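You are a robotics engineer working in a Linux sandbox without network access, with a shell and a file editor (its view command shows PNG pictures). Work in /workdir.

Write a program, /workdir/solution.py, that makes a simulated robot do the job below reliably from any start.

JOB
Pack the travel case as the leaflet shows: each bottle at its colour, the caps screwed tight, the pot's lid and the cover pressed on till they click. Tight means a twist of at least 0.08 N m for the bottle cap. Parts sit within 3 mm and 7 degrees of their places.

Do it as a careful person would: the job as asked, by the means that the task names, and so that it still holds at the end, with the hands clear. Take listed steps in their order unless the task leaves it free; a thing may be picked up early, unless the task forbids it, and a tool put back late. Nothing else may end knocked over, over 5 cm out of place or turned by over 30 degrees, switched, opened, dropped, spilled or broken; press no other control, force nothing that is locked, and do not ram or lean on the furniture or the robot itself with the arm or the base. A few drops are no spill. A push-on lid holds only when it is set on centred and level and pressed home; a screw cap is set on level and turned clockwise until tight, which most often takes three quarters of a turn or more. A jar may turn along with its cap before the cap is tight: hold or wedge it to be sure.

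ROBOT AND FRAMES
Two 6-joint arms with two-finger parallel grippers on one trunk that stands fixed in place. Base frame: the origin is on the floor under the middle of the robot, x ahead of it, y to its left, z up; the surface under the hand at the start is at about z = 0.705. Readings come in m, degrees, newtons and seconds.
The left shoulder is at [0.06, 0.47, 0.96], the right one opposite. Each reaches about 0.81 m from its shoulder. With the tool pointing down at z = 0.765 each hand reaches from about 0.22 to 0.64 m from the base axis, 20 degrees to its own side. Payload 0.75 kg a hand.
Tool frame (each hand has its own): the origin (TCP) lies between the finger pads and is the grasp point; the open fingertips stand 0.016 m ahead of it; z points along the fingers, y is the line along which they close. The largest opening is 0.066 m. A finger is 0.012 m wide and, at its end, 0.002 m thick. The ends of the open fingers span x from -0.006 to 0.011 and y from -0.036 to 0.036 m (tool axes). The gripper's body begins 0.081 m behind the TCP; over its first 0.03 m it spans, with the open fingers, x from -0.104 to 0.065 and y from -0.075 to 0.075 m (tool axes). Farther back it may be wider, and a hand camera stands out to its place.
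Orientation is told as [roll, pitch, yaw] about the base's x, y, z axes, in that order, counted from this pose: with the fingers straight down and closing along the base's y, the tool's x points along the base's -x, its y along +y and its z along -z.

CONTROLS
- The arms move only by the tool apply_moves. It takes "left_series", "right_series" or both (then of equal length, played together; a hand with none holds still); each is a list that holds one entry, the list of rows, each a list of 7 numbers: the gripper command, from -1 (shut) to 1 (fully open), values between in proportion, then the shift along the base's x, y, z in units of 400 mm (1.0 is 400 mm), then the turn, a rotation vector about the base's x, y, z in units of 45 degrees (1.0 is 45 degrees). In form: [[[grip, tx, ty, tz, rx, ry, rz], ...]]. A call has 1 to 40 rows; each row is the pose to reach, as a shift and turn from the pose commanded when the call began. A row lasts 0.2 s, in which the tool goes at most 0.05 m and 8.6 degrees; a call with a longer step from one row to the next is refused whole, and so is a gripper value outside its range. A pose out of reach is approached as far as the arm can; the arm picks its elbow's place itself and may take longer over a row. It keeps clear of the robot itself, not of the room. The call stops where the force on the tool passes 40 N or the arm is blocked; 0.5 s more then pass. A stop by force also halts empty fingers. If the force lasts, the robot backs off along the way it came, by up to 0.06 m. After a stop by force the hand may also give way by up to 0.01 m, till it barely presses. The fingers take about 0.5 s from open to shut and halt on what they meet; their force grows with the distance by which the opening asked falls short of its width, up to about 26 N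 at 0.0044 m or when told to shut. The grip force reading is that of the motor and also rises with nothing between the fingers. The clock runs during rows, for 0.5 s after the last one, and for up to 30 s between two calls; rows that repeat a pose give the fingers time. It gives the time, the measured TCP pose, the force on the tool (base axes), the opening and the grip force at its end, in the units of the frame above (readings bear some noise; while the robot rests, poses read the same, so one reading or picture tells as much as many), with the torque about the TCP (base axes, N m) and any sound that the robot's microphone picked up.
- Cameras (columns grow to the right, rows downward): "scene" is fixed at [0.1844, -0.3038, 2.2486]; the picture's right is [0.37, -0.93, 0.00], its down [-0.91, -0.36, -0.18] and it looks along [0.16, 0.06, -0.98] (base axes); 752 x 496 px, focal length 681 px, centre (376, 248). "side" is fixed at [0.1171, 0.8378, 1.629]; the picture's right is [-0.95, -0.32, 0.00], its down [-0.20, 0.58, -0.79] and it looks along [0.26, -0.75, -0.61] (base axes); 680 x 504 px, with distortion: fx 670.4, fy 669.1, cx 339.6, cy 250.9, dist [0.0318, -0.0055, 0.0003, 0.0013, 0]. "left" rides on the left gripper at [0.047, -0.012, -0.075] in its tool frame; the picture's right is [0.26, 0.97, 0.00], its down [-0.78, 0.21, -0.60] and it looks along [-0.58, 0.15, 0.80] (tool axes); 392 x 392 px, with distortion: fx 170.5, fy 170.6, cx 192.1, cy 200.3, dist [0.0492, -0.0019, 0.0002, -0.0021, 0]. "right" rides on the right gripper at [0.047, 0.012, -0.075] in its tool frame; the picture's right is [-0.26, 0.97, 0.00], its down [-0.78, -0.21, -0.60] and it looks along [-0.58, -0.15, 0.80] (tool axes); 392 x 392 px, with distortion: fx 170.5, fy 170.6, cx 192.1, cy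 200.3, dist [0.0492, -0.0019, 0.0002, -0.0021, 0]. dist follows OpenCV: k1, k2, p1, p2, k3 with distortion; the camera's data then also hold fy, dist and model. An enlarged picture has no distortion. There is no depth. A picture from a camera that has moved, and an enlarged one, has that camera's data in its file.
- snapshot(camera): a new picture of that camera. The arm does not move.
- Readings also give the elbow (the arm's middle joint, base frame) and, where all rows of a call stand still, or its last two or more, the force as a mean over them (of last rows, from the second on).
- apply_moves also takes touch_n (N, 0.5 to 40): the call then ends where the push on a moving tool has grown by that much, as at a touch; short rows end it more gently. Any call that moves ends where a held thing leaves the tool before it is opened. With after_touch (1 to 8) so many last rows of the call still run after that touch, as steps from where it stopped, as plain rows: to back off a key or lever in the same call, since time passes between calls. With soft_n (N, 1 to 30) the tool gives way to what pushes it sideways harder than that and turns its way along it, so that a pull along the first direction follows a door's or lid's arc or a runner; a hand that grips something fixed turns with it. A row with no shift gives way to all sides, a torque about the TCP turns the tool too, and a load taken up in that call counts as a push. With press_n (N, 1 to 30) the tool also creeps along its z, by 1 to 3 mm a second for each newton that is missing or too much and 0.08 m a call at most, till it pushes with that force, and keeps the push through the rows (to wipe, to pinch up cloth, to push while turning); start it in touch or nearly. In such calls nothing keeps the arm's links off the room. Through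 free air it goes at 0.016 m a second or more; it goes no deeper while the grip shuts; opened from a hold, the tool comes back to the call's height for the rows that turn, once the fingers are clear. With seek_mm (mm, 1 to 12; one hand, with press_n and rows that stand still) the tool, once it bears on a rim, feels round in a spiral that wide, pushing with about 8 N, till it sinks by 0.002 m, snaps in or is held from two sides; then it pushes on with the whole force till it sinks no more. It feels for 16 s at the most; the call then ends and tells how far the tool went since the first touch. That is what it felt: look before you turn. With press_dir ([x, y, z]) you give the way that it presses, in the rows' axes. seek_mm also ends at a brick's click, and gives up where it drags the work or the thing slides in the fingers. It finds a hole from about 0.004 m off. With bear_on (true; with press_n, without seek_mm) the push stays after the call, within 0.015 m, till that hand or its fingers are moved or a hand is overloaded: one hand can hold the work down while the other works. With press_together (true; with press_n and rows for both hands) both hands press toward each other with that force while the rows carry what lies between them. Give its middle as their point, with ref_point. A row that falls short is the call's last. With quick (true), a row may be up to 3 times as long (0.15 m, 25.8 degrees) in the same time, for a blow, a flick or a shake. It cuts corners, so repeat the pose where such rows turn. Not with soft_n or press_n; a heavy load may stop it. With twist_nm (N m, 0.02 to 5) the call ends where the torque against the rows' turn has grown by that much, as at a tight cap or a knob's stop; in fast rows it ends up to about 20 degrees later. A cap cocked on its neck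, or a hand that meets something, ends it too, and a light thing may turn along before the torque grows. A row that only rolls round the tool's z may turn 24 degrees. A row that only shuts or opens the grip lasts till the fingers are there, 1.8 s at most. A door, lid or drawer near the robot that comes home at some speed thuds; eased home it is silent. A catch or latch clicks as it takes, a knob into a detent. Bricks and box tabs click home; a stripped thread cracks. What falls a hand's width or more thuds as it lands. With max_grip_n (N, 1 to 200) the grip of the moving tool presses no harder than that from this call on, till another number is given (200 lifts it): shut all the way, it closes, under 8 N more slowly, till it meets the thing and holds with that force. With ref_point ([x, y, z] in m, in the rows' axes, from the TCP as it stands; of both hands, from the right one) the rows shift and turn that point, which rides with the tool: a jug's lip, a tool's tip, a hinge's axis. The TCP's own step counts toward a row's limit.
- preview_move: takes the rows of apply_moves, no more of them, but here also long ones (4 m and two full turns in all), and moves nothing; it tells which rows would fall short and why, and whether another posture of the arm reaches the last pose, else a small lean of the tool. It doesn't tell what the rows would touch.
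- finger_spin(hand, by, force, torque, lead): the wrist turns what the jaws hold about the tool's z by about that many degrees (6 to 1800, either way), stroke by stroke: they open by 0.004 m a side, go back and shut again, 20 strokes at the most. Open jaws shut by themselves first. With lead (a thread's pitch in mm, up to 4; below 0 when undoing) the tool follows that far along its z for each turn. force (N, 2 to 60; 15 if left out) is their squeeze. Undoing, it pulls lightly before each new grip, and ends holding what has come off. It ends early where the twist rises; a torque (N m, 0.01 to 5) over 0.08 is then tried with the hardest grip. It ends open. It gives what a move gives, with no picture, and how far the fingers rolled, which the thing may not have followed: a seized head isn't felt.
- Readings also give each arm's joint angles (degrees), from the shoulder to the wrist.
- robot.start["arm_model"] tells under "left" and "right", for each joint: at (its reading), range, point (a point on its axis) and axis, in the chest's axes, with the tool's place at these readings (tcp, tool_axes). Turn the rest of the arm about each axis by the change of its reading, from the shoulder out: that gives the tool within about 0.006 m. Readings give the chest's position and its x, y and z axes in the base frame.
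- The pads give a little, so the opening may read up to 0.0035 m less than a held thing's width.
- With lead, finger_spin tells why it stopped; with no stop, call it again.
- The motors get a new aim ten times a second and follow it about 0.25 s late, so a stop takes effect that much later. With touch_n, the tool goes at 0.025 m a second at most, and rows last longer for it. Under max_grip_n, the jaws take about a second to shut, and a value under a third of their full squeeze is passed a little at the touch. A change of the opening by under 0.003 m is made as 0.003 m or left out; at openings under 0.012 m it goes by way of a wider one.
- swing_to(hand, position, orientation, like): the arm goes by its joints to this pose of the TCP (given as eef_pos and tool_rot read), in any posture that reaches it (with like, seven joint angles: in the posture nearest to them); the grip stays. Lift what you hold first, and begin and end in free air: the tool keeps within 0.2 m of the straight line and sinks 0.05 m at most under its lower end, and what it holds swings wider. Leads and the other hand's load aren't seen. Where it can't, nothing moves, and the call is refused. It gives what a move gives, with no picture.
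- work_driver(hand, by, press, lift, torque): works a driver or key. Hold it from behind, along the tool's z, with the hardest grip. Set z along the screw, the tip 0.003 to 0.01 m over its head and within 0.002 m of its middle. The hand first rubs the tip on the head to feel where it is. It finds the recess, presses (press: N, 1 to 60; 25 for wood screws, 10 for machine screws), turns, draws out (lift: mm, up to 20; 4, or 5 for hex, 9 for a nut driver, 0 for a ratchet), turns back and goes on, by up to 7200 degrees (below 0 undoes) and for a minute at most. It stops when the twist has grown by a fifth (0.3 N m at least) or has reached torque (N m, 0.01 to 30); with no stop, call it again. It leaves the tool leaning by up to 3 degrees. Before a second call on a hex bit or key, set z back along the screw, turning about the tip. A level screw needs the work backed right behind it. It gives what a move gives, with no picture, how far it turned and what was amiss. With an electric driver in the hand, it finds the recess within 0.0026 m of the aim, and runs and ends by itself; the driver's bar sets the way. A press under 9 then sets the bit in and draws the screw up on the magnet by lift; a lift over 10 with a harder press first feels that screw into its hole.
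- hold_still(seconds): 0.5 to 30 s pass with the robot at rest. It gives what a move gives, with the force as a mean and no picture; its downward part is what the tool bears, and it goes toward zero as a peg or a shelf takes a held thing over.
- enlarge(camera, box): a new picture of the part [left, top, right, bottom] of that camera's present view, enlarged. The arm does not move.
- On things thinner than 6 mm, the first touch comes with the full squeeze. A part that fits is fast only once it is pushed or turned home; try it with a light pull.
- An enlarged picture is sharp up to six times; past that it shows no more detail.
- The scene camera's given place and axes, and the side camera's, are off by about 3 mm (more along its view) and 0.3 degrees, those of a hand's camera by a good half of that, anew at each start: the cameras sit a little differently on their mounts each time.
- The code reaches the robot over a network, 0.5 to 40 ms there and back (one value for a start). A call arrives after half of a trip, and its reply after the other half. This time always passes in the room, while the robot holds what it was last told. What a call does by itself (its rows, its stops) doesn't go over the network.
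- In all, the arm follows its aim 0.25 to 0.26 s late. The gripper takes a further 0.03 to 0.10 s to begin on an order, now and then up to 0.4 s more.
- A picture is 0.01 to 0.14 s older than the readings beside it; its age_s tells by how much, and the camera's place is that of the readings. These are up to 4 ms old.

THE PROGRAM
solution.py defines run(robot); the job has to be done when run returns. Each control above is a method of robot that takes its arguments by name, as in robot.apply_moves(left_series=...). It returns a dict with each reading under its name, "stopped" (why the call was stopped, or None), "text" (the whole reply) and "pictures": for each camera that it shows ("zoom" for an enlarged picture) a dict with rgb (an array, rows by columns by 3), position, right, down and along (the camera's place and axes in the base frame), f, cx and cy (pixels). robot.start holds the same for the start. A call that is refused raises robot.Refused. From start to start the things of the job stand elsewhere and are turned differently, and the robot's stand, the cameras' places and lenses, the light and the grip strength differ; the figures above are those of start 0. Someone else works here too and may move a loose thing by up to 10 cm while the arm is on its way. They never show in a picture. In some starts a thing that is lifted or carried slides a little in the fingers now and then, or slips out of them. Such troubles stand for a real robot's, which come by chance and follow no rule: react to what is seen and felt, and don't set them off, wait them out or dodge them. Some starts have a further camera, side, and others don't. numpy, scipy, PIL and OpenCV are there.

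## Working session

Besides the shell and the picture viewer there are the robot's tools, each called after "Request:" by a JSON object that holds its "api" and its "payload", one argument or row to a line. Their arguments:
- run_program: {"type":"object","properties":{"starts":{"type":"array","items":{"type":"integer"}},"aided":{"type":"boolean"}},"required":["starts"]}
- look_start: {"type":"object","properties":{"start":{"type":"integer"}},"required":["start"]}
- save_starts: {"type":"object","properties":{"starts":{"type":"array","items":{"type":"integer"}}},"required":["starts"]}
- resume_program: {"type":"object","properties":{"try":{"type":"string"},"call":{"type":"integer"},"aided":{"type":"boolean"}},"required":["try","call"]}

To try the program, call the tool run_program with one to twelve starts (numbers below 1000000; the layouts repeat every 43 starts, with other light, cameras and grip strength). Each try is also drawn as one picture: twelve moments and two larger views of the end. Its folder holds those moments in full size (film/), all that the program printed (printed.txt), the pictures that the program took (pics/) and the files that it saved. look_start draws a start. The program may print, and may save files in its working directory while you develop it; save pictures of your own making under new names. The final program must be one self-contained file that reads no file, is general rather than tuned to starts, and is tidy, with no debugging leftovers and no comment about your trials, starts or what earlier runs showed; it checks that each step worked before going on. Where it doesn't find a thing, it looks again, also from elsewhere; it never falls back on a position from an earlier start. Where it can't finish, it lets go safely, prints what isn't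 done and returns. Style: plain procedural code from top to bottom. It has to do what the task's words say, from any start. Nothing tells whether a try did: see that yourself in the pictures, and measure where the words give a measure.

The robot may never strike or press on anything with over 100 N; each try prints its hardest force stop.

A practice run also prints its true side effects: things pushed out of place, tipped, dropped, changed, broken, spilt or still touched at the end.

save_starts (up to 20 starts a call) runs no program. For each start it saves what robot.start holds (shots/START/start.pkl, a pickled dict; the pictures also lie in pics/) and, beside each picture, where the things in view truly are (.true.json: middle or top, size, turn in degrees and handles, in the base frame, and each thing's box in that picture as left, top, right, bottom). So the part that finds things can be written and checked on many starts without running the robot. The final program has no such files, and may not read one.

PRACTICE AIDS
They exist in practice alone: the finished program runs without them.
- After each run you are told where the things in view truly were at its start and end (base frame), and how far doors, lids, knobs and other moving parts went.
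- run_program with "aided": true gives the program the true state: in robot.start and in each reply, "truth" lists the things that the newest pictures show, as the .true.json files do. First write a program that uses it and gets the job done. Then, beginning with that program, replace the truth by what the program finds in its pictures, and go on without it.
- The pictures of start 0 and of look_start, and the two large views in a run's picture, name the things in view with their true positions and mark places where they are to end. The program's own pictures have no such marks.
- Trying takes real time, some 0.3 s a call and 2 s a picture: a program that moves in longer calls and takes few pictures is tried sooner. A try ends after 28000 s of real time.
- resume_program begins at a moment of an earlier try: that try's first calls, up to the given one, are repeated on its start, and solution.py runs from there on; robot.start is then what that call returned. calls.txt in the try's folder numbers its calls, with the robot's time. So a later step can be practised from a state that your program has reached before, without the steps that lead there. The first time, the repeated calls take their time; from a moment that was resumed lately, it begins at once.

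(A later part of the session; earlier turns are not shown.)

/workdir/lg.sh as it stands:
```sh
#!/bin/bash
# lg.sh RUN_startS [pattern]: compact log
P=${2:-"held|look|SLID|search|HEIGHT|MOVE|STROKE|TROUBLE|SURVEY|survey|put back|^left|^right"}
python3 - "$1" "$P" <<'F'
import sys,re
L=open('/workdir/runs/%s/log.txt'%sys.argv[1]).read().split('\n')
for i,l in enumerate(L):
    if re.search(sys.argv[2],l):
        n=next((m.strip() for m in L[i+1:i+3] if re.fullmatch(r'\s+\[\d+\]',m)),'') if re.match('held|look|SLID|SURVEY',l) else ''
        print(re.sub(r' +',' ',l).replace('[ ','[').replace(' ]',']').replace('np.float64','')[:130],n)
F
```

```bash
cd /workdir && python3 tang.py $(ls runs | grep -E '^039_') 2>&1 | cut -c1-200; sed -n '844,862p' runs/039_start103/calls.txt
```

```text
039_start100
  pi | 13N 711 b67 F20/4 M-0.05 lag0.0 T69 | 16N 711 b21 F20/4 M-0.05 lag0.0 T-123 | 20N 713 b11 F22/3 M-0.06 lag0.0 T-136
  ye | 13N 711 b4 F13/0 M-0.06 lag0.0 T45 | 16N 714 b7 F21/4 M0.00 lag0.0 T-141 | 20N 714 b8 F19/1 M-0.03 lag0.0 T-134
  gr | 13N 707 b109 F17/11 M0.09 lag0.6 | 16N 714 b288 F19/12 M0.08 lag0.6 | 20N 714 b37 F20/4 M-0.10 lag0.0 T-97
039_start101
  pi | 13N 708 b154 F20/18 M0.06 lag0.6 | 16N 711 b291 F20/16 M0.12 lag0.9 | 20N 720 b285 F23/22 M0.17 lag0.8
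  ye | 13N 708 b153 F16/14 M0.11 lag0.8 | 16N 711 b292 F21/19 M0.14 lag0.9 | 20N 720 b287 F26/22 M0.15 lag1.2
  gr | 13N 708 b157 F18/16 M0.10 lag0.9 | 16N 713 b290 F18/17 M0.12 lag0.6 | 20N 721 b292 F27/22 M0.11 lag0.7
039_start102
  pi | 13N 711 b151 F14/15 M0.07 lag0.3 | 16N 713 b280 F17/16 M0.07 lag0.5 | 20N 720 b290 F21/20 M0.09 lag0.9
  ye | 13N 709 b158 F18/14 M0.10 lag0.6 | 16N 712 b290 F18/17 M0.07 lag0.4 | 20N 716 b277 F20/19 M0.06 lag0.8
  gr | 13N 711 b137 F14/11 M0.11 lag0.6 | 16N 715 b292 F20/15 M0.04 lag0.0 | 20N 720 b24 F21/2 M-0.03 lag0.0 T-123
039_start103
  pi | 13N 709 b2 F20/4 M-0.01 lag0.0 T7 | 16N 711 b7 F18/4 M-0.02 lag0.0 T-133 | 20N 711 b1 F24/5 M-0.03 lag0.0 T-133
  ye | 13N 710 b144 F16/16 M0.11 lag0.9 | 16N 711 b37 F17/3 M0.02 lag0.0 T-112 | 20N 714 b9 F23/3 M-0.08 lag0.0 T-134
  gr | 13N 708 b155 F19/14 M0.13 lag0.3 | 16N 711 b19 F17/2 M-0.03 lag0.0 T-128 | 20N 713 b0 F21/1 M-0.07 lag0.0 T-141
039_start104
  pi | 13N 708 b158 F16/11 M0.12 lag0.3 | 16N 710 b296 F15/11 M0.16 lag0.4 | 20N 710 b301 F20/19 M0.17 lag0.6
  ye | 13N 707 b116 F17/13 M0.10 lag0.5 | 16N 708 b279 F16/13 M0.06 lag0.6 | 20N 712 b294 F19/17 M0.12 lag0.9
  gr | 13N 708 b125 F16/12 M0.07 lag0.5 | 16N 708 b294 F16/13 M0.11 lag0.5 | 20N 708 b281 F16/18 M0.09 lag0.9
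039_start105
  ye | 13N 709 b165 F16/14 M0.09 lag0.1 | 16N 712 b50 F22/2 M-0.04 lag0.0 T-96 | 20N 713 b3 F24/3 M-0.07 lag0.0 T-134
  pi
  pi
  pi
  pi
  pi | 13N 710 b94 F19/14 M0.09 lag0.4 | 16N 711 b18 F20/4 M-0.02 lag0.0 T-130 | 20N 720 b272 F25/18 M0.10 lag0.4
  gr | 13N 710 b66 F18/4 M-0.02 lag0.0 T45 | 16N 712 b56 F21/3 M-0.04 lag0.0 T-87 | 20N 713 b275 F23/18 M0.12 lag0.5
039_start92
  pi | 13N 709 b141 F19/16 M0.09 lag0.5 | 16N 709 b278 F18/16 M0.15 lag0.9 | 20N 719 b284 F20/17 M0.09 lag0.7
  ye | 13N 711 b104 F21/16 M0.10 lag0.8 | 16N 712 b286 F21/15 M0.06 lag0.3 | 20N 720 b276 F21/18 M0.09 lag0.9
  gr | 13N 710 b93 F20/14 M0.05 lag0.5 | 16N 720 b285 F22/17 M0.16 lag1.0 | 20N 720 b271 F22/18 M0.05 lag0.3
039_start93
  pi | 13N 712 b143 F20/15 M0.05 lag0.4 | 16N 721 b285 F20/20 M0.08 lag0.5 | 20N 721 b283 F20/17 M0.11 lag0.2
  ye | 13N 707 b151 F17/17 M0.10 lag0.6 | 16N 711 b293 F16/16 M0.10 lag0.8 | 20N 720 b270 F24/16 M0.09 lag0.5
  gr | 13N 712 b163 F16/17 M0.10 lag0.5 | 16N 715 b212 F20/0 M0.00 lag0.0 T67 | 20N 720 b289 F26/23 M0.14 lag0.7
039_start95
  pi | 13N 710 b7 F19/2 M0.00 lag0.0 T14 | 16N 713 b8 F19/3 M-0.02 lag0.0 T-138 | 20N 716 b3 F23/2 M-0.06 lag0.0 T-140
  ye | 13N 709 b4 F14/4 M-0.06 lag0.0 T-19 | 16N 712 b14 F22/3 M-0.04 lag0.0 T-130 | 20N 717 b9 F23/4 M-0.05 lag0.0 T-136
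  gr | 13N 713 b24 F20/4 M-0.02 lag0.0 T22 | 16N 713 b21 F16/3 M-0.01 lag0.0 T-126 | 20N 717 b11 F24/1 M-0.05 lag0.0 T-136
039_start96
  pi | 13N 709 b20 F16/0 M-0.02 lag0.0 T23 | 16N 714 b290 F16/12 M0.09 lag1.5 | 20N 715 b188 F19/3 M-0.04 lag0.0 T38
  ye | 13N 708 b144 F17/14 M0.10 lag0.3 | 16N 709 b288 F17/17 M0.10 lag0.8 | 20N 708 b288 F20/20 M0.17 lag0.5
  gr | 13N 705 b141 F18/13 M0.11 lag0.8 | 16N 709 b293 F19/16 M0.10 lag0.7 | 20N 713 b298 F21/23 M0.15 lag0.4
039_start98
  pi | 5N 703 b153 F8/10 M0.10 lag0.9 | 13N 713 b284 F16/14 M0.12 lag0.8 | 16N 713 b283 F21/16 M0.07 lag0.6 | 20N 720 b287 F23/24 M0.06 lag0.2
  ye | 13N 710 b123 F16/14 M0.07 lag0.7 | 16N 711 b293 F23/19 M0.08 lag1.0 | 20N 720 b274 F25/21 M0.16 lag0.7
  gr
  gr | 13N 711 b126 F18/16 M0.07 lag0.5 | 16N 719 b285 F22/18 M0.16 lag1.3 | 20N 720 b289 F23/19 M0.11 lag1.1
039_start99
  pi | 13N 711 b22 F17/3 M0.01 lag0.0 T19 | 16N 711 b19 F18/4 M-0.02 lag0.0 T-128 | 20N 714 b1 F22/4 M-0.04 lag0.0 T-145
  ye | 13N 705 b2 F18/4 M0.00 lag0.0 T20 | 16N 709 b9 F22/3 M-0.02 lag0.0 T-131 | 20N 715 b13 F24/5 M-0.06 lag0.0 T-130
  gr | 13N 709 b14 F16/3 M-0.05 lag0.0 T36 | 16N 710 b-5 F23/1 M-0.02 lag0.0 T-145 | 20N 712 b9 F27/3 M-0.09 lag0.0 T-133
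844 1160.8 s apply_moves
845 1161.8 s apply_moves
846 1161.8 s enlarge
847 1162.8 s apply_moves
848 1163.7 s apply_moves
849 1165.0 s apply_moves
850 1166.6 s apply_moves
851 1167.3 s apply_moves
852 1168.0 s apply_moves
853 1168.7 s apply_moves
854 1169.4 s apply_moves
855 1170.7 s apply_moves
856 1170.7 s enlarge
857 1173.8 s enlarge
858 1175.1 s apply_moves
859 1175.1 s enlarge
860 1178.5 s enlarge
861 1187.2 s apply_moves
862 1188.1 s apply_moves
```

```bash
cd /workdir && for s in 101 105; do echo "== $s"; ./lg.sh 039_start$s '.' | grep -v '^ *\[[0-9]*\] *$' | grep -B4 -A3 TROUBLE | grep -v STATE | cut -c1-130; done
```

```text
== 101
 guess cap 0.84 0.63 [301.8 69. 715.4] 0.99 
 guess cap 0.73 0.39 [301.7 69.3 717.6] -0.0 
 guess cap 0.72 0.36 [301. 69.4 718.] -0.13 
searched green cap ((0.9), array([3.6, -0.2, 6.])) 
TROUBLE the green cap lies otherwise than planned 
 survey green cap 0.88 [-3.8 0.1 -5.9] 
SURVEY [] [69]
--
 guess cap 0.58 0.62 [304. 69.3 711.9] 0.97 
 guess cap 0.58 0.34 [304.6 67.2 717.5] 0.0 
 guess cap 0.57 0.40 [302. 70.2 717.5] 0.0 
searched green cap ((0.6171717171717171), array([5.5, 0.8, -2.1])) 
TROUBLE the green cap lies otherwise than planned 
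 survey green cap 0.65 [-4.6 -0.6 2.] 
SURVEY [] [71]
PLAN cap 7.0 [('l', 0, 40, 5)] 28 0.0 
MOVE green cap left True 0.025 t762 
look green cap [1.9 -1.6 4.2] [-1. -19. 0.6] 0.85 [72]
TROUBLE the green cap lies otherwise than planned 
 survey green cap 0.94 [-3. 1.3 -4.2] 
SURVEY [] [73]
PLAN cap 7.0 [('l', 0, 40, 5)] 29 0.0 
MOVE green cap left True 0.025 t785 
look green cap [3.4 -1.6 3.9] [-0.1 -23.8 1.1] 0.81 [74]
TROUBLE the green cap lies otherwise than planned 
SURVEY [] [75]
PLAN cap 11.1 [('l', 14, 43, 19), ('l', 0, 40, 5)] 501 0.0 
== 105
 guess cap 0.77 0.72 [423.1 196.9 714.2] 1.0 
 guess cap 0.76 0.43 [422.3 197.7 717.7] -0.0 
 guess cap 0.73 0.46 [423.3 197.8 717.6] 0.0 
searched pink cap ((0.9), array([0.8, -2.3, 4.4])) 
TROUBLE the pink cap lies otherwise than planned 
SURVEY [] [35]
PLAN cap 9.6 [('l', 0, 34, -1), ('r', 0, 42, -7)] 223 0.0 
--
 guess cap 0.45 0.30 [632.9 123.6 715.8] 0.88 
 guess cap 0.41 0.18 [645.9 126.6 714.2] 1.0 
 guess cap 0.40 0.28 [645.4 119.4 714.] 1.0 
searched green cap None 
TROUBLE the green cap is not where it was 
SURVEY ['green cap'] [61]
 guess cap 0.63 0.50 [638.9 147.3 717.6] -0.03 
 guess cap 0.63 0.35 [635.8 95.9 717.6] -0.0 
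--
 guess cap 0.77 0.71 [422.7 197.3 714.2] 1.0 
 guess cap 0.74 0.47 [422.4 197.7 717.6] 0.0 
 guess cap 0.74 0.39 [422.1 197.5 717.6] -0.0 
searched pink cap ((0.9), array([-1.1, -2. , 4.6])) 
TROUBLE the pink cap lies otherwise than planned 
 survey pot 0.53 [-0.2 0. -0.1] 
 survey green cap 0.47 [1. -0.5 0.] 
SURVEY ['pot', 'green cap'] [63]
--
 guess cap 0.40 0.10 [653.3 123.4 714.] 1.0 
 guess cap 0.38 0.22 [644.8 121.4 714.3] 1.0 
 guess cap 0.38 0.12 [662. 123.4 712.8] 1.0 
searched green cap None 
TROUBLE the green cap is not where it was 
SURVEY ['green cap'] [99]
 guess cap 0.63 0.49 [638.9 151.5 717.3] -0.04 
 guess cap 0.63 0.37 [635.8 100.7 717.8] -0.02 
--
PLAN lid 8.5 [('r', 10, 43, -16)] 352 0.0 
MOVE lid right True 0.038 t1415 
look lid [0.8 1.1 0.2] [-2.3 -13. -0.] 0.81 [132]
TROUBLE the lid lies otherwise than planned 
SURVEY [] [133]
PLAN lid 7.4 [('r', 9, 43, -16)] 284 0.0 
```

```bash
cd /workdir && ls && wc -l src/*.py && cat build.sh final.sh && cat src/i_handle.py
```

```text
__pycache__
bak
build.sh
conv.py
core.py
dev.py
dv.py
ed.py
final.sh
fitshape.py
lg.sh
mock.py
mont2.py
old
ov.py
pics
raw.py
runs
shots
solution.py
src
start0
t1.py
tab2.py
tang.py
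tcase.py
tcov.py
tcov2.py
tcov3.py
tleaf.py
tmp
top.py
tplan.py
tru.py
ts.sh
tsee.py
tsurvey.py
ttw.py
why.py
  207 src/a_arm.py
  165 src/b_shapes.py
  233 src/c_vision.py
  174 src/e_route.py
   92 src/f_calib.py
  307 src/g_find.py
  230 src/h_plan.py
  374 src/i_handle.py
  111 src/w_main.py
   52 src/x_dev.py
   33 src/x_exp.py
   24 src/x_flip.py
   15 src/x_mosaic.py
   12 src/x_res.py
 2029 total
#!/bin/bash
# usage: build.sh [extra parts]  -> solution.py
cd /workdir; cat $(ls src/[a-w]_*.py) $(for f in "$@"; do echo src/$f.py; done) > solution.py; python3 -m py_compile solution.py
cat $(ls src/[a-w]_*.py) > core.py
#!/bin/bash
# builds the stripped solution.py
cd /workdir; python3 - <<'F'
import glob,re
parts=[]
for f in sorted(glob.glob('src/[a-w]_*.py')):
    parts.append('\n'.join(l for l in open(f).read().split('\n') if not l.rstrip().endswith('#D')).strip('\n'))
s=re.sub(r'\n{4,}','\n\n\n','\n\n\n'.join(parts))+'\n'
open('solution.py','w').write(s)
F
python3 -m py_compile solution.py; grep -nE '\b(log|dump|state|save_state)\(' solution.py | grep -v 'np\.log'; awk 'length>120{print FILENAME": "FNR": "length}' solution.py; wc -l solution.py


# ---------------------------------------------------------------- handling

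STROKES = (5, 0.10), (13, 0.10), (16, 0.10), (20, 0.12)    # push on a cap (N) and the twist that ends the turn (N m)


def blockers(arm, thing):
    return others_than(thing, arm.held) + ([held_pose(arm)] if arm.held else [])


def look_at(arm, name, doubt):
    """Fits a mapped thing to what the hand's camera shows. Gives it and the share of its outline that fits."""
    thing = world.things[name]
    view = close_up(arm.name, corners_of(thing, 0.006 + 1.5 * doubt))
    if view is None:
        return thing, 0
    found, share = fit_resting(view, thing, doubt, blockers(arm, thing))
    log('look', name, (middle(found) - middle(thing)) * 1e3, np.degrees(turn_between(thing.R, found.R)), '%.2f' % share); dump(name, view, [found], blockers(arm, thing))  #D
    return found, share


def confirm(arm, name):
    """Makes sure with the hand's camera that a thing lies as it is mapped, and refines that."""
    mapped = world.things[name]
    found, share = look_at(arm, name, 0.007 if name == "cover" else 0.005)
    if share < (0.6 if name in ("case", "cover") else 0.75):
        view = close_up(arm.name, corners_of(mapped, 0.06))
        other = view and search(arm.name, view, mapped, blockers(arm, mapped), (mark(mapped), 0.035))
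        if other and other.share > share + 0.05:
            found, share = other, other.share
        log('searched', name, other and (other.share, (middle(other) - middle(mapped)) * 1e3))  #D
    if share < 0.45:
        if share > 0.25 and refutations(mapped):
            return    # it shows poorly from here, but has been found anew at this very place
        world.refuted.append(world.things.pop(name))
        raise Trouble(f"the {name} is not where it was")
    enter(name, found)
    turned = norm(found.R[:, 2] - mapped.R[:, 2] if found.kind in ROUND else turn_between(mapped.R, found.R))
    if norm(middle(found) - middle(mapped)) > 0.012 or turned > 0.2:
        raise Trouble(f"the {name} lies otherwise than planned")


def check_grip(arm):
    if abs(arm.width - arm.gripped) > 0.003:
        raise Trouble(f"the {arm.held.kind} is not in the fingers as it should be")


def check_hold(arm):
    """Sees with the hand's camera how the thing sits in the fingers: it may have slid."""
    check_grip(arm)
    thing, (p, R) = held_pose(arm), tool(arm)
    view, pinch = close_up(arm.name, corners_of(thing, 0.008)), p + R @ PINCH
    others = [world.things["case"]] if thing.kind != "case" and "case" in world.things else []
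    seen, share = refit(view, thing, spread_of([0.001, 0.0002, 0.001], [2, 1.5, 1], R), 0.003, others, pinch)
    log('held', thing.kind, (seen.p + seen.R @ thing.R.T @ (pinch - thing.p) - pinch) @ R * 1e3, np.degrees(turn_between(thing.R, seen.R) @ R), '%.2f' % share)  #D
    if share < 0.75:
        loose, down = spread_of([0.004, 0.0002, 0.004], [2, 8, 1], R), R[2, 1] * R[:, 1] - UP
        trials = [shifted(thing, np.r_[slide * down, pitch * R[:, 1]], pinch)
                  for slide in (-0.005, 0, 0.005, 0.011) for pitch in (0, -0.2, 0.2)]
        fits = [refit(view, trial, loose, 0.004, others, pinch) for trial in trials]
        other, better = max(fits, key=lambda fit: fit[1])
        if better > share + (0.15 if better > 0.7 else 0.3):
            seen, share = other, better
            log('SLID', (seen.p + seen.R @ thing.R.T @ (pinch - thing.p) - pinch) @ R * 1e3, np.degrees(turn_between(thing.R, seen.R) @ R), '%.2f' % share)  #D
    dump('held', view, [seen], others)  #D
    if share > 0.5:
        arm.hold = (seen.p - p) @ R, R.T @ seen.R


def shut_on(arm, thing, move):
    """Shuts the fingers on a thing: they set it straight and in the middle between them."""
    (p, R), planned = tool(arm), move.take[1].T
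    pitch = np.arctan2(*(R.T @ thing.R[:, 2])[::2]) - np.arctan2(*planned[::2, 2])
    arm.hold = (thing.p - p) @ R * [1, 0, 1] - planned @ move.take[0] * [0, 1, 0], about(1, pitch) @ planned
    set_opening(arm, 0)
    state(arm, 'shut')  #D
    arm.held, arm.gripped = thing, move.width - 0.0015
    check_grip(arm)


def way_out(arm):
    """How far the held thing has to rise to come clear of the case."""
    thing, case = held_pose(arm), world.things.get("case")
    if thing.kind == "case" or not case or distance(case, thing.p * [1, 1, 0] + BOARD_Z * UP) > 0.005:
        return 0
    return max(0, BOARD_Z + HOVER[thing.kind] - thing.p[2])


def take(name, move):
    """Grips a thing as planned and lifts it, unless it is a cap that is already on its thread."""
    arm = move.arm

    def grip_pose():
        thing = swung(world.things[name], move.take, move.swing)
        return placed(thing, move.take[0]), thing.R @ move.take[1]

    p, R = grip_pose()
    openings = [min(move.width + extra, FULL_OPEN) for extra in (0.018, 0.013, 0.008)]
    others = others_than(world.things[name])
    set_opening(arm, next((w for w in openings if jaw_room(arm, p, R, LIFT, w, others) > 0.003), openings[-1]))
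    travel(arm, joints(arm, p - BACK_OFF * R[:, 2], R))
    confirm(arm, name)
    p, R = grip_pose()
    glide(arm, p - 0.022 * R[:, 2], R)
    settle(arm, 0.001, 0.002, tries=3)
    glide(arm, p, R, 0.008)
    if norm(miss(arm)[:3]) > 0.007:
        raise Trouble(f"the fingers met something on their way to the {name}")
    settle(arm, tries=6)
    state(arm, 'at')  #D
    enter(name, swung(world.things[name], move.take, move.swing))
    shut_on(arm, world.things[name], move)
    world.handled.add(name)
    world.refuted = [wrong for wrong in world.refuted if wrong.kind != arm.held.kind]
    if name not in world.threaded or norm(arm.held.p - seat(name).p) > 0.012:
        world.threaded.discard(name)
        rise(arm, max(LIFT, way_out(arm)))
    state(arm, 'lifted')  #D
    check_hold(arm)


def aim(arm, goal, R, height=0.0):
    """The tool pose, turned about as R, that holds the thing at this height over its goal."""
    axes = R @ arm.hold[1]
    if goal.kind in ROUND:
        R = turn(np.cross(axes[:, 2], goal.R[:, 2])) @ R
    else:
        side = np.sign(axes[:, 0] @ goal.R[:, 0])
        R = goal.R * [side, side, 1] @ arm.hold[1].T
    return goal.p + height * UP - R @ arm.hold[0], R


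def carry(arm, p, R):
    travel(arm, joints(arm, p, R))
    check_hold(arm)


def lower(arm, p, R, step, tries=2):
    """Lowers the tool to a pose in steps, keeping it in line, till it bears on something. Gives the height left."""
    height = tool(arm, arm.goal)[0][2] - p[2]
    for height in np.linspace(height, 0, max(int(height / step), 0) + 2)[1:]:
        glide(arm, p + height * UP, R, 0.004)
        state(arm, 'low%.0f' % (height * 1e3))  #D
        if miss(arm)[2] < -0.0045:
            break
        settle(arm, height=0.01, tries=tries)
    return tool(arm)[0][2] - p[2]


def ease(arm):
    """Takes the load off a tool that bears on something."""
    p, R = tool(arm, arm.goal)
    arm.push = np.zeros(6)
    glide(arm, np.r_[p[:2], tool(arm)[0][2]], R, 0.004)


def let_go(arm, watched=None):
    """Opens the fingers and draws them off gently. If a watched thing clings to them, they return and open wider."""
    ease(arm)
    arm.held, width = None, arm.width
    for extra in (0.009, 0.012, 0.015):
        set_opening(arm, width + extra)
        state(arm, 'open')  #D
        draw_back(arm, 0.02, 4)
        if not watched or look_at(arm, watched, 0.005)[1] > 0.5:
            break
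        draw_back(arm, -0.02)
    draw_back(arm, BACK_OFF - 0.02)


def set_down(name, move):
    """Sets the held thing down on the board."""
    arm = move.arm
    carry(arm, *aim(arm, move.goal, move.put, LIFT))
    glide(arm, *aim(arm, move.goal, move.put, 0.01))
    settle(arm, 0.002, 0.002, tries=3)
    left = lower(arm, *aim(arm, move.goal, move.put, -0.008), 0.005, 0)
    check_grip(arm)
    if left > 0.02:
        raise Trouble(f"something is under the {name}")
    enter(name, grounded(moved(move.goal, held_pose(arm).p, move.goal.R)))
    let_go(arm)


def sight_cost(arm, p, R):
    """How ill this tool pose suits a look along the whole case, past the fingers and the held thing."""
    q = joints(arm, p, R)
    if q is None:
        return np.inf
    view = moved(world.cameras[arm.name], p + R @ arm.mount[0], R @ arm.mount[1])
    middle_line = placed(world.things["case"], np.linspace([-0.1, 0, CASE_TOP], [0.1, 0, CASE_TOP], 20))
    seen = in_sight(view, middle_line, [held_pose(arm, q), *fingers(p, R, arm.width)], 0.005)
    return strain(arm, p[None], R[None], 0)[0] + 9 * (room_at(arm, q) < 0.02) - 8 * seen.mean()


def stands_beside(arm, p, R):
    """The best place on either side of the case to look at it from, with the cover in the hand."""
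    stands = []
    for aside in (0.095, -0.145):
        places = [p + aside * arm.side * R[:, 1] + back * np.cross(UP, R[:, 1]) for back in np.linspace(-0.08, 0.08, 5)]
        stands.append(min((sight_cost(arm, place, R) + 12 * norm(place - p), *place) for place in places))
    log('stands', [(((np.array(s[1:]) - p) @ R * 100).round().tolist(), round(float(s[0]), 1)) for s in stands])  #D
    return [np.array(place) for cost, *place in stands if cost < 3 or cost == min(stands)[0]]


def sight_seat(name, move):
    """Carries the thing to where the hand's camera sees past it, and finds its place exactly."""
    arm, kind, sightings = move.arm, KIT[name][0], []
    p, R = aim(arm, seat(name), move.put, HOVER[kind] - SEAT[kind])
    for stand in stands_beside(arm, p, R) if kind == "cover" else [p]:
        carry(arm, stand, R)
        case, share = look_at(arm, "case", 0.005)
        sightings += [case] * int(share > 0.45)
    if not sightings:
        raise Trouble("the case is not where it was")
    first, last = sightings[0], sightings[-1]
    enter("case", moved(first, (first.p + last.p) / 2, turn(turn_between(first.R, last.R) / 2) @ first.R))
    goal = seat(name)
    if name in HOSTS:
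        host, share = look_at(arm, HOSTS[name], 0.002)
        if share > 0.5:
            goal.p[:2] = host.p[:2]
    return goal


def offers(goal, aside):
    """The poses in which a thing is offered to its place if it may be missing that by so much."""
    poses = [goal] if aside < 0.002 else []
    if aside and goal.kind == "cover":
        poses += [moved(goal, goal.p, about(2, side * aside / 0.1) @ goal.R) for side in (1, -1)]
    shifts = ring(aside, 0, round(aside / 0.00035)) if aside else []
    return poses + [moved(goal, placed(goal, shift), goal.R) for shift in shifts]


def insert(name, move):
    """Lowers the held thing into its place, offering it anew a little aside as long as it bears on the rim."""
    arm, kind = move.arm, KIT[name][0]
    mouth, hover = MOUTH[kind] - SEAT[kind], HOVER[kind] - SEAT[kind]
    landing = THREAD if kind == "cap" else 0
    for aside in (0, 0.0013, 0.0026):
        goal = sight_seat(name, move)
        glide(arm, *aim(arm, goal, move.put, hover))
        for offer in offers(goal, aside):
            glide(arm, *aim(arm, offer, move.put, mouth + 0.005))
            settle(arm, 0.0005, tilt=0.006 if kind == "cover" else 0.012)
            state(arm, 'offer')  #D
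            lower(arm, *aim(arm, offer, move.put, max(mouth - 0.008, landing)), 0.003)
            if miss(arm)[2] > -0.0045:
                lower(arm, *aim(arm, offer, move.put, landing - 0.006), 0.006, 1)
            check_hold(arm)
            height = held_pose(arm).p[2] - goal.p[2]
            log('HEIGHT', name, (offer.p - goal.p) @ goal.R * 1e3, np.degrees(turn_between(goal.R, offer.R))[2].round(1), '%.1f' % (height * 1e3), (held_pose(arm).p - goal.p)[:2] @ goal.R[:2, :2] * 1e3)  #D
            if height < min((mouth + landing) / 2, landing + 0.007):
                return goal
        glide(arm, *aim(arm, goal, move.put, hover))
    raise Trouble(f"the {name} does not go into its place")


def press_home(arm):
    """Presses the held lid or cover harder and harder till it clicks."""
    for force in range(4, 33, 4):
        if "snap" not in world.heard:
            set_push(arm, -force * UP, 0.4)
            state(arm, 'push%d' % force)  #D
    if "snap" not in world.heard:
        raise Trouble(f"the {arm.held.kind} did not click")


def roll_to(arm, degrees, **options):
    """Turns the last joint alone. False if the robot stopped it."""
    return follow(arm, [np.r_[arm.goal[:5], np.radians(degrees)]], **options)


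def regrip(move):
    """Opens the fingers round the cap, turns them back and takes it anew, upright and in the middle."""
    arm = move.arm
    ease(arm)
    cap = held_pose(arm)
    p = cap.p + move.take[0][2] * UP
    arm.held, arm.opening = None, 0.031
    if p[2] - tool(arm)[0][2] > 0.003:    # they have slid down, and must not wedge on the bottle's shoulder
        rise(arm, p[2] - tool(arm)[0][2], 0.002)
    set_opening(arm, arm.opening)
    roll_to(arm, -150)
    R = tool(arm, arm.goal)[1]
    glide(arm, p, turn(np.cross(R[:, 2], -UP)) @ R, 0.004)
    settle(arm, height=0.001, tries=6)
    state(arm, 'back')  #D
    shut_on(arm, moved(cap, cap.p, LEVEL), move)
    check_hold(arm)


def screw(name, move, goal):
    """Runs the cap down under a light push, then tightens it under ones that keep the bottle from turning."""
    arm, stage, felt = move.arm, 0, False
    for stroke in range(9):
        if name in world.threaded or abs(arm.hold[0][0]) > 0.002 or abs(arm.hold[1][0, 2]) > 0.05:
            regrip(move)
        force, twist = STROKES[stage]
        ease(arm)
        rise(arm, -0.002, 0.004)
        set_push(arm, -force * UP, 0.6)
        state(arm, 'push')  #D
        tight = not roll_to(arm, 145, twist_nm=twist)
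        world.threaded.add(name)
        state(arm, 't%d/%.2f' % (np.degrees(arm.q[5]), np.degrees(arm.goal[5] - arm.q[5])))  #D
        check_hold(arm)
        down = held_pose(arm).p[2] - goal.p[2] < 0.0025
        log('STROKE', stroke, force, 'h%.1f' % ((held_pose(arm).p[2] - goal.p[2]) * 1e3), tight)  #D
        felt = felt or down and tight
        if down and stage == len(STROKES) - 1:
            if not felt:
                world.doubts.append(f"the {name} is screwed down, but its twist was not felt")
            return
        if stroke and (down or stroke > 2) or down and tight:
            stage = min(stage + 1, len(STROKES) - 1)
    world.threaded.discard(name)
    raise Trouble(f"the {name} does not screw down")


def check_packed(arm, name):
    """Looks whether the thing has stayed in its place. If not, it comes off the map with what it is fastened to."""
    for way in (0, 0.03):
        if way:
            draw_back(arm, way)
        case, share = look_at(arm, "case", 0.005)
        if share > 0.45:
            enter("case", case)
        found, share = look_at(arm, name, 0.004)
        if share > (0.8 if name == "soap" else 0.45) and norm((found.p - world.things[name].p) * [1, 1, 0.6]) < 0.0045:
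            return
    if name == "cover":
        world.doubts.append("the cover clicked, but was not seen well afterwards")
        return
    world.things.pop(name)
    world.things.pop(HOSTS.get(name), None)
    raise Trouble(f"the {name} has not stayed in its place")


def pack(name, move):
    """Puts the held thing into its place and makes it fast."""
    arm, kind = move.arm, KIT[name][0]
    world.heard = ""
    goal = seat(name) if name in world.threaded else insert(name, move)
    save_state('inserted ' + name)  #D
    if kind == "cap":
        screw(name, move, goal)
    elif kind in ("lid", "cover"):
        press_home(arm)
    world.fastened |= {name} & set(HOSTS)
    enter(name, moved(packed(name), np.r_[held_pose(arm).p[:2], goal.p[2]], goal.R))
    let_go(arm, name if kind == "cap" else None)
    for other in [name] + [other for other in world.fastened if HOSTS[other] == name]:
        enter(other, packed(other))
    check_packed(arm, name)


def put_back(name, arm):
    """After a setback: sets a thing that is still held down where it came from, and frees the hand."""
    if arm.held and name in world.threaded:
        enter(name, seat(name))
        let_go(arm, name)
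    elif arm.held and arm.width > arm.gripped / 2:
        thing, arm.gripped = arm.held, arm.width
        ease(arm)
        rise(arm, way_out(arm))
        set_down(name, Record(arm=arm, goal=thing, put=thing.R @ arm.hold[1].T))
    elif arm.held:
        world.refuted.append(world.things.pop(name))
        let_go(arm)
    elif tool(arm)[0][2] < BOARD_Z + 0.11:
        ease(arm)
        draw_back(arm)
```

```bash
cd /workdir && cat src/w_main.py
```

```text
# ---------------------------------------------------------------- the job

def wake(robot):
    world.robot, world.things = robot, {"deck": new_thing("deck", None, [0, 0, 0.835], LEVEL)}
    world.arms = {name: Record(name=name, side=side, shoulder=np.array([0.06, 0.47 * side, 0.96]),
                               signs=np.array([-side, 1, 1, -side, 1, -side]), error=np.zeros(9),
                               spread=ERROR_SPREAD, opening=FULL_OPEN, held=None)
                  for name, side in (("left", 1), ("right", -1))}
    take_reading(robot.start)
    world.scene_shift = np.zeros(3)    # correction of the scene camera's place
    world.refuted, world.failed = [], []    # poses of things that were not there, and of tools that brought no headway
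    world.handled, world.threaded = set(), set()    # names of things once gripped, and of caps once turned
    world.fastened = set()    # names of caps and lids made fast
    world.doubts, world.idle = [], 0    # what could not be made sure of, and the moves since the last headway
    world.cameras = {name: view_from(picture) for name, picture in robot.start["pictures"].items()}
    for arm in world.arms.values():
        (p, R), view = tool(arm), world.cameras[arm.name]
        arm.mount = (view.p - p) @ R, R.T @ view.R
        lose_track(arm)


def to_do(names):
    return [name for name in names if name not in world.things or not world.things[name].packed]


def choose_move(names):
    """The next move towards packing one of these things: the name of what to move, and how."""
    if "case" not in world.things:
        raise Trouble("the case was not found")
    if to_do(STEPS[1]) and neck_reach(world.things["case"]) > SCREW_REACH + 0.008:
        move = plan_case()
        if move:
            return "case", move
    names = [name for name in names if name in world.things]
    for name in names:
        move = plan(world.things[name], [seat(name)], [0], True)
        if move:
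            return name, move
    for name in names:
        other, move = plan_clearing(name)
        if move:
            return other, move
    for swing in np.radians([15, -15, 30, -30]) if "cover" in names else ():
        move = plan(world.things["cover"], [seat("cover")], [0], True, swing)
        if move:
            return "cover", move
    for name in names:
        world.refuted.append(world.things.pop(name))
    raise Trouble("no way was found to the next thing")


def free_hands(name):
    """Leaves both hands empty: a held thing goes back to its place or, failing that, straight down."""
    for arm in world.arms.values():
        try:
            put_back(name, arm)
        except (Trouble, world.robot.Refused) as trouble:
            print("Setback:", trouble)
            if arm.held:
                p, R = tool(arm, arm.goal)
                lower(arm, p + (TABLE_Z - 0.01 - corners_of(held_pose(arm))[:, 2].min()) * UP, R, 0.006, 0)
                world.things.pop(name, None)
                let_go(arm)


def work():
    """Makes moves in the leaflet's order till all is packed, or till too many in a row bring no headway."""
    setbacks, fewest = dict.fromkeys([*KIT, None], 0), len(KIT)
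    while to_do(sum(STEPS, [])) and world.idle < 14:
        name = None
        try:
            survey()
            save_state('round')  #D
            name, move = choose_move(sorted(next(filter(None, map(to_do, STEPS))), key=setbacks.get))
            log('MOVE', name, move.arm.name, move.last, move.width, 't%.0f' % world.reading['time_s'])  #D
            world.failed.append(move.start)
            take(name, move)
            world.failed[-1] = move.end
            (pack if move.last else set_down)(name, move)
        except (Trouble, world.robot.Refused) as trouble:
            print("Setback:", trouble)
            log('TROUBLE', trouble)  #D
            setbacks[name] += 1
            free_hands(name)
        world.idle += 1
        if len(to_do(KIT)) < fewest:
            world.idle, world.failed, fewest = 0, [], len(to_do(KIT))


def run(robot):
    wake(robot)
    try:
        for arm in world.arms.values():
            park(arm)
        map_table()
        search_scene(list(KIT))
        for arm in world.arms.values():
            calibrate(arm)
            log(arm.name, np.degrees(arm.error[:6]), arm.error[6:] * 1000, arm.mount[0] * 1e3)  #D
            park(arm)
        work()
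        for arm in world.arms.values():
            park(arm)
    except (Trouble, robot.Refused) as trouble:
        print("Stopped:", trouble)
    left = to_do(sum(STEPS, []))
    print("Not done: " + ", ".join(left) if left else "The case is packed.")
    for doubt in world.doubts:
        print("Unsure:", doubt)
```

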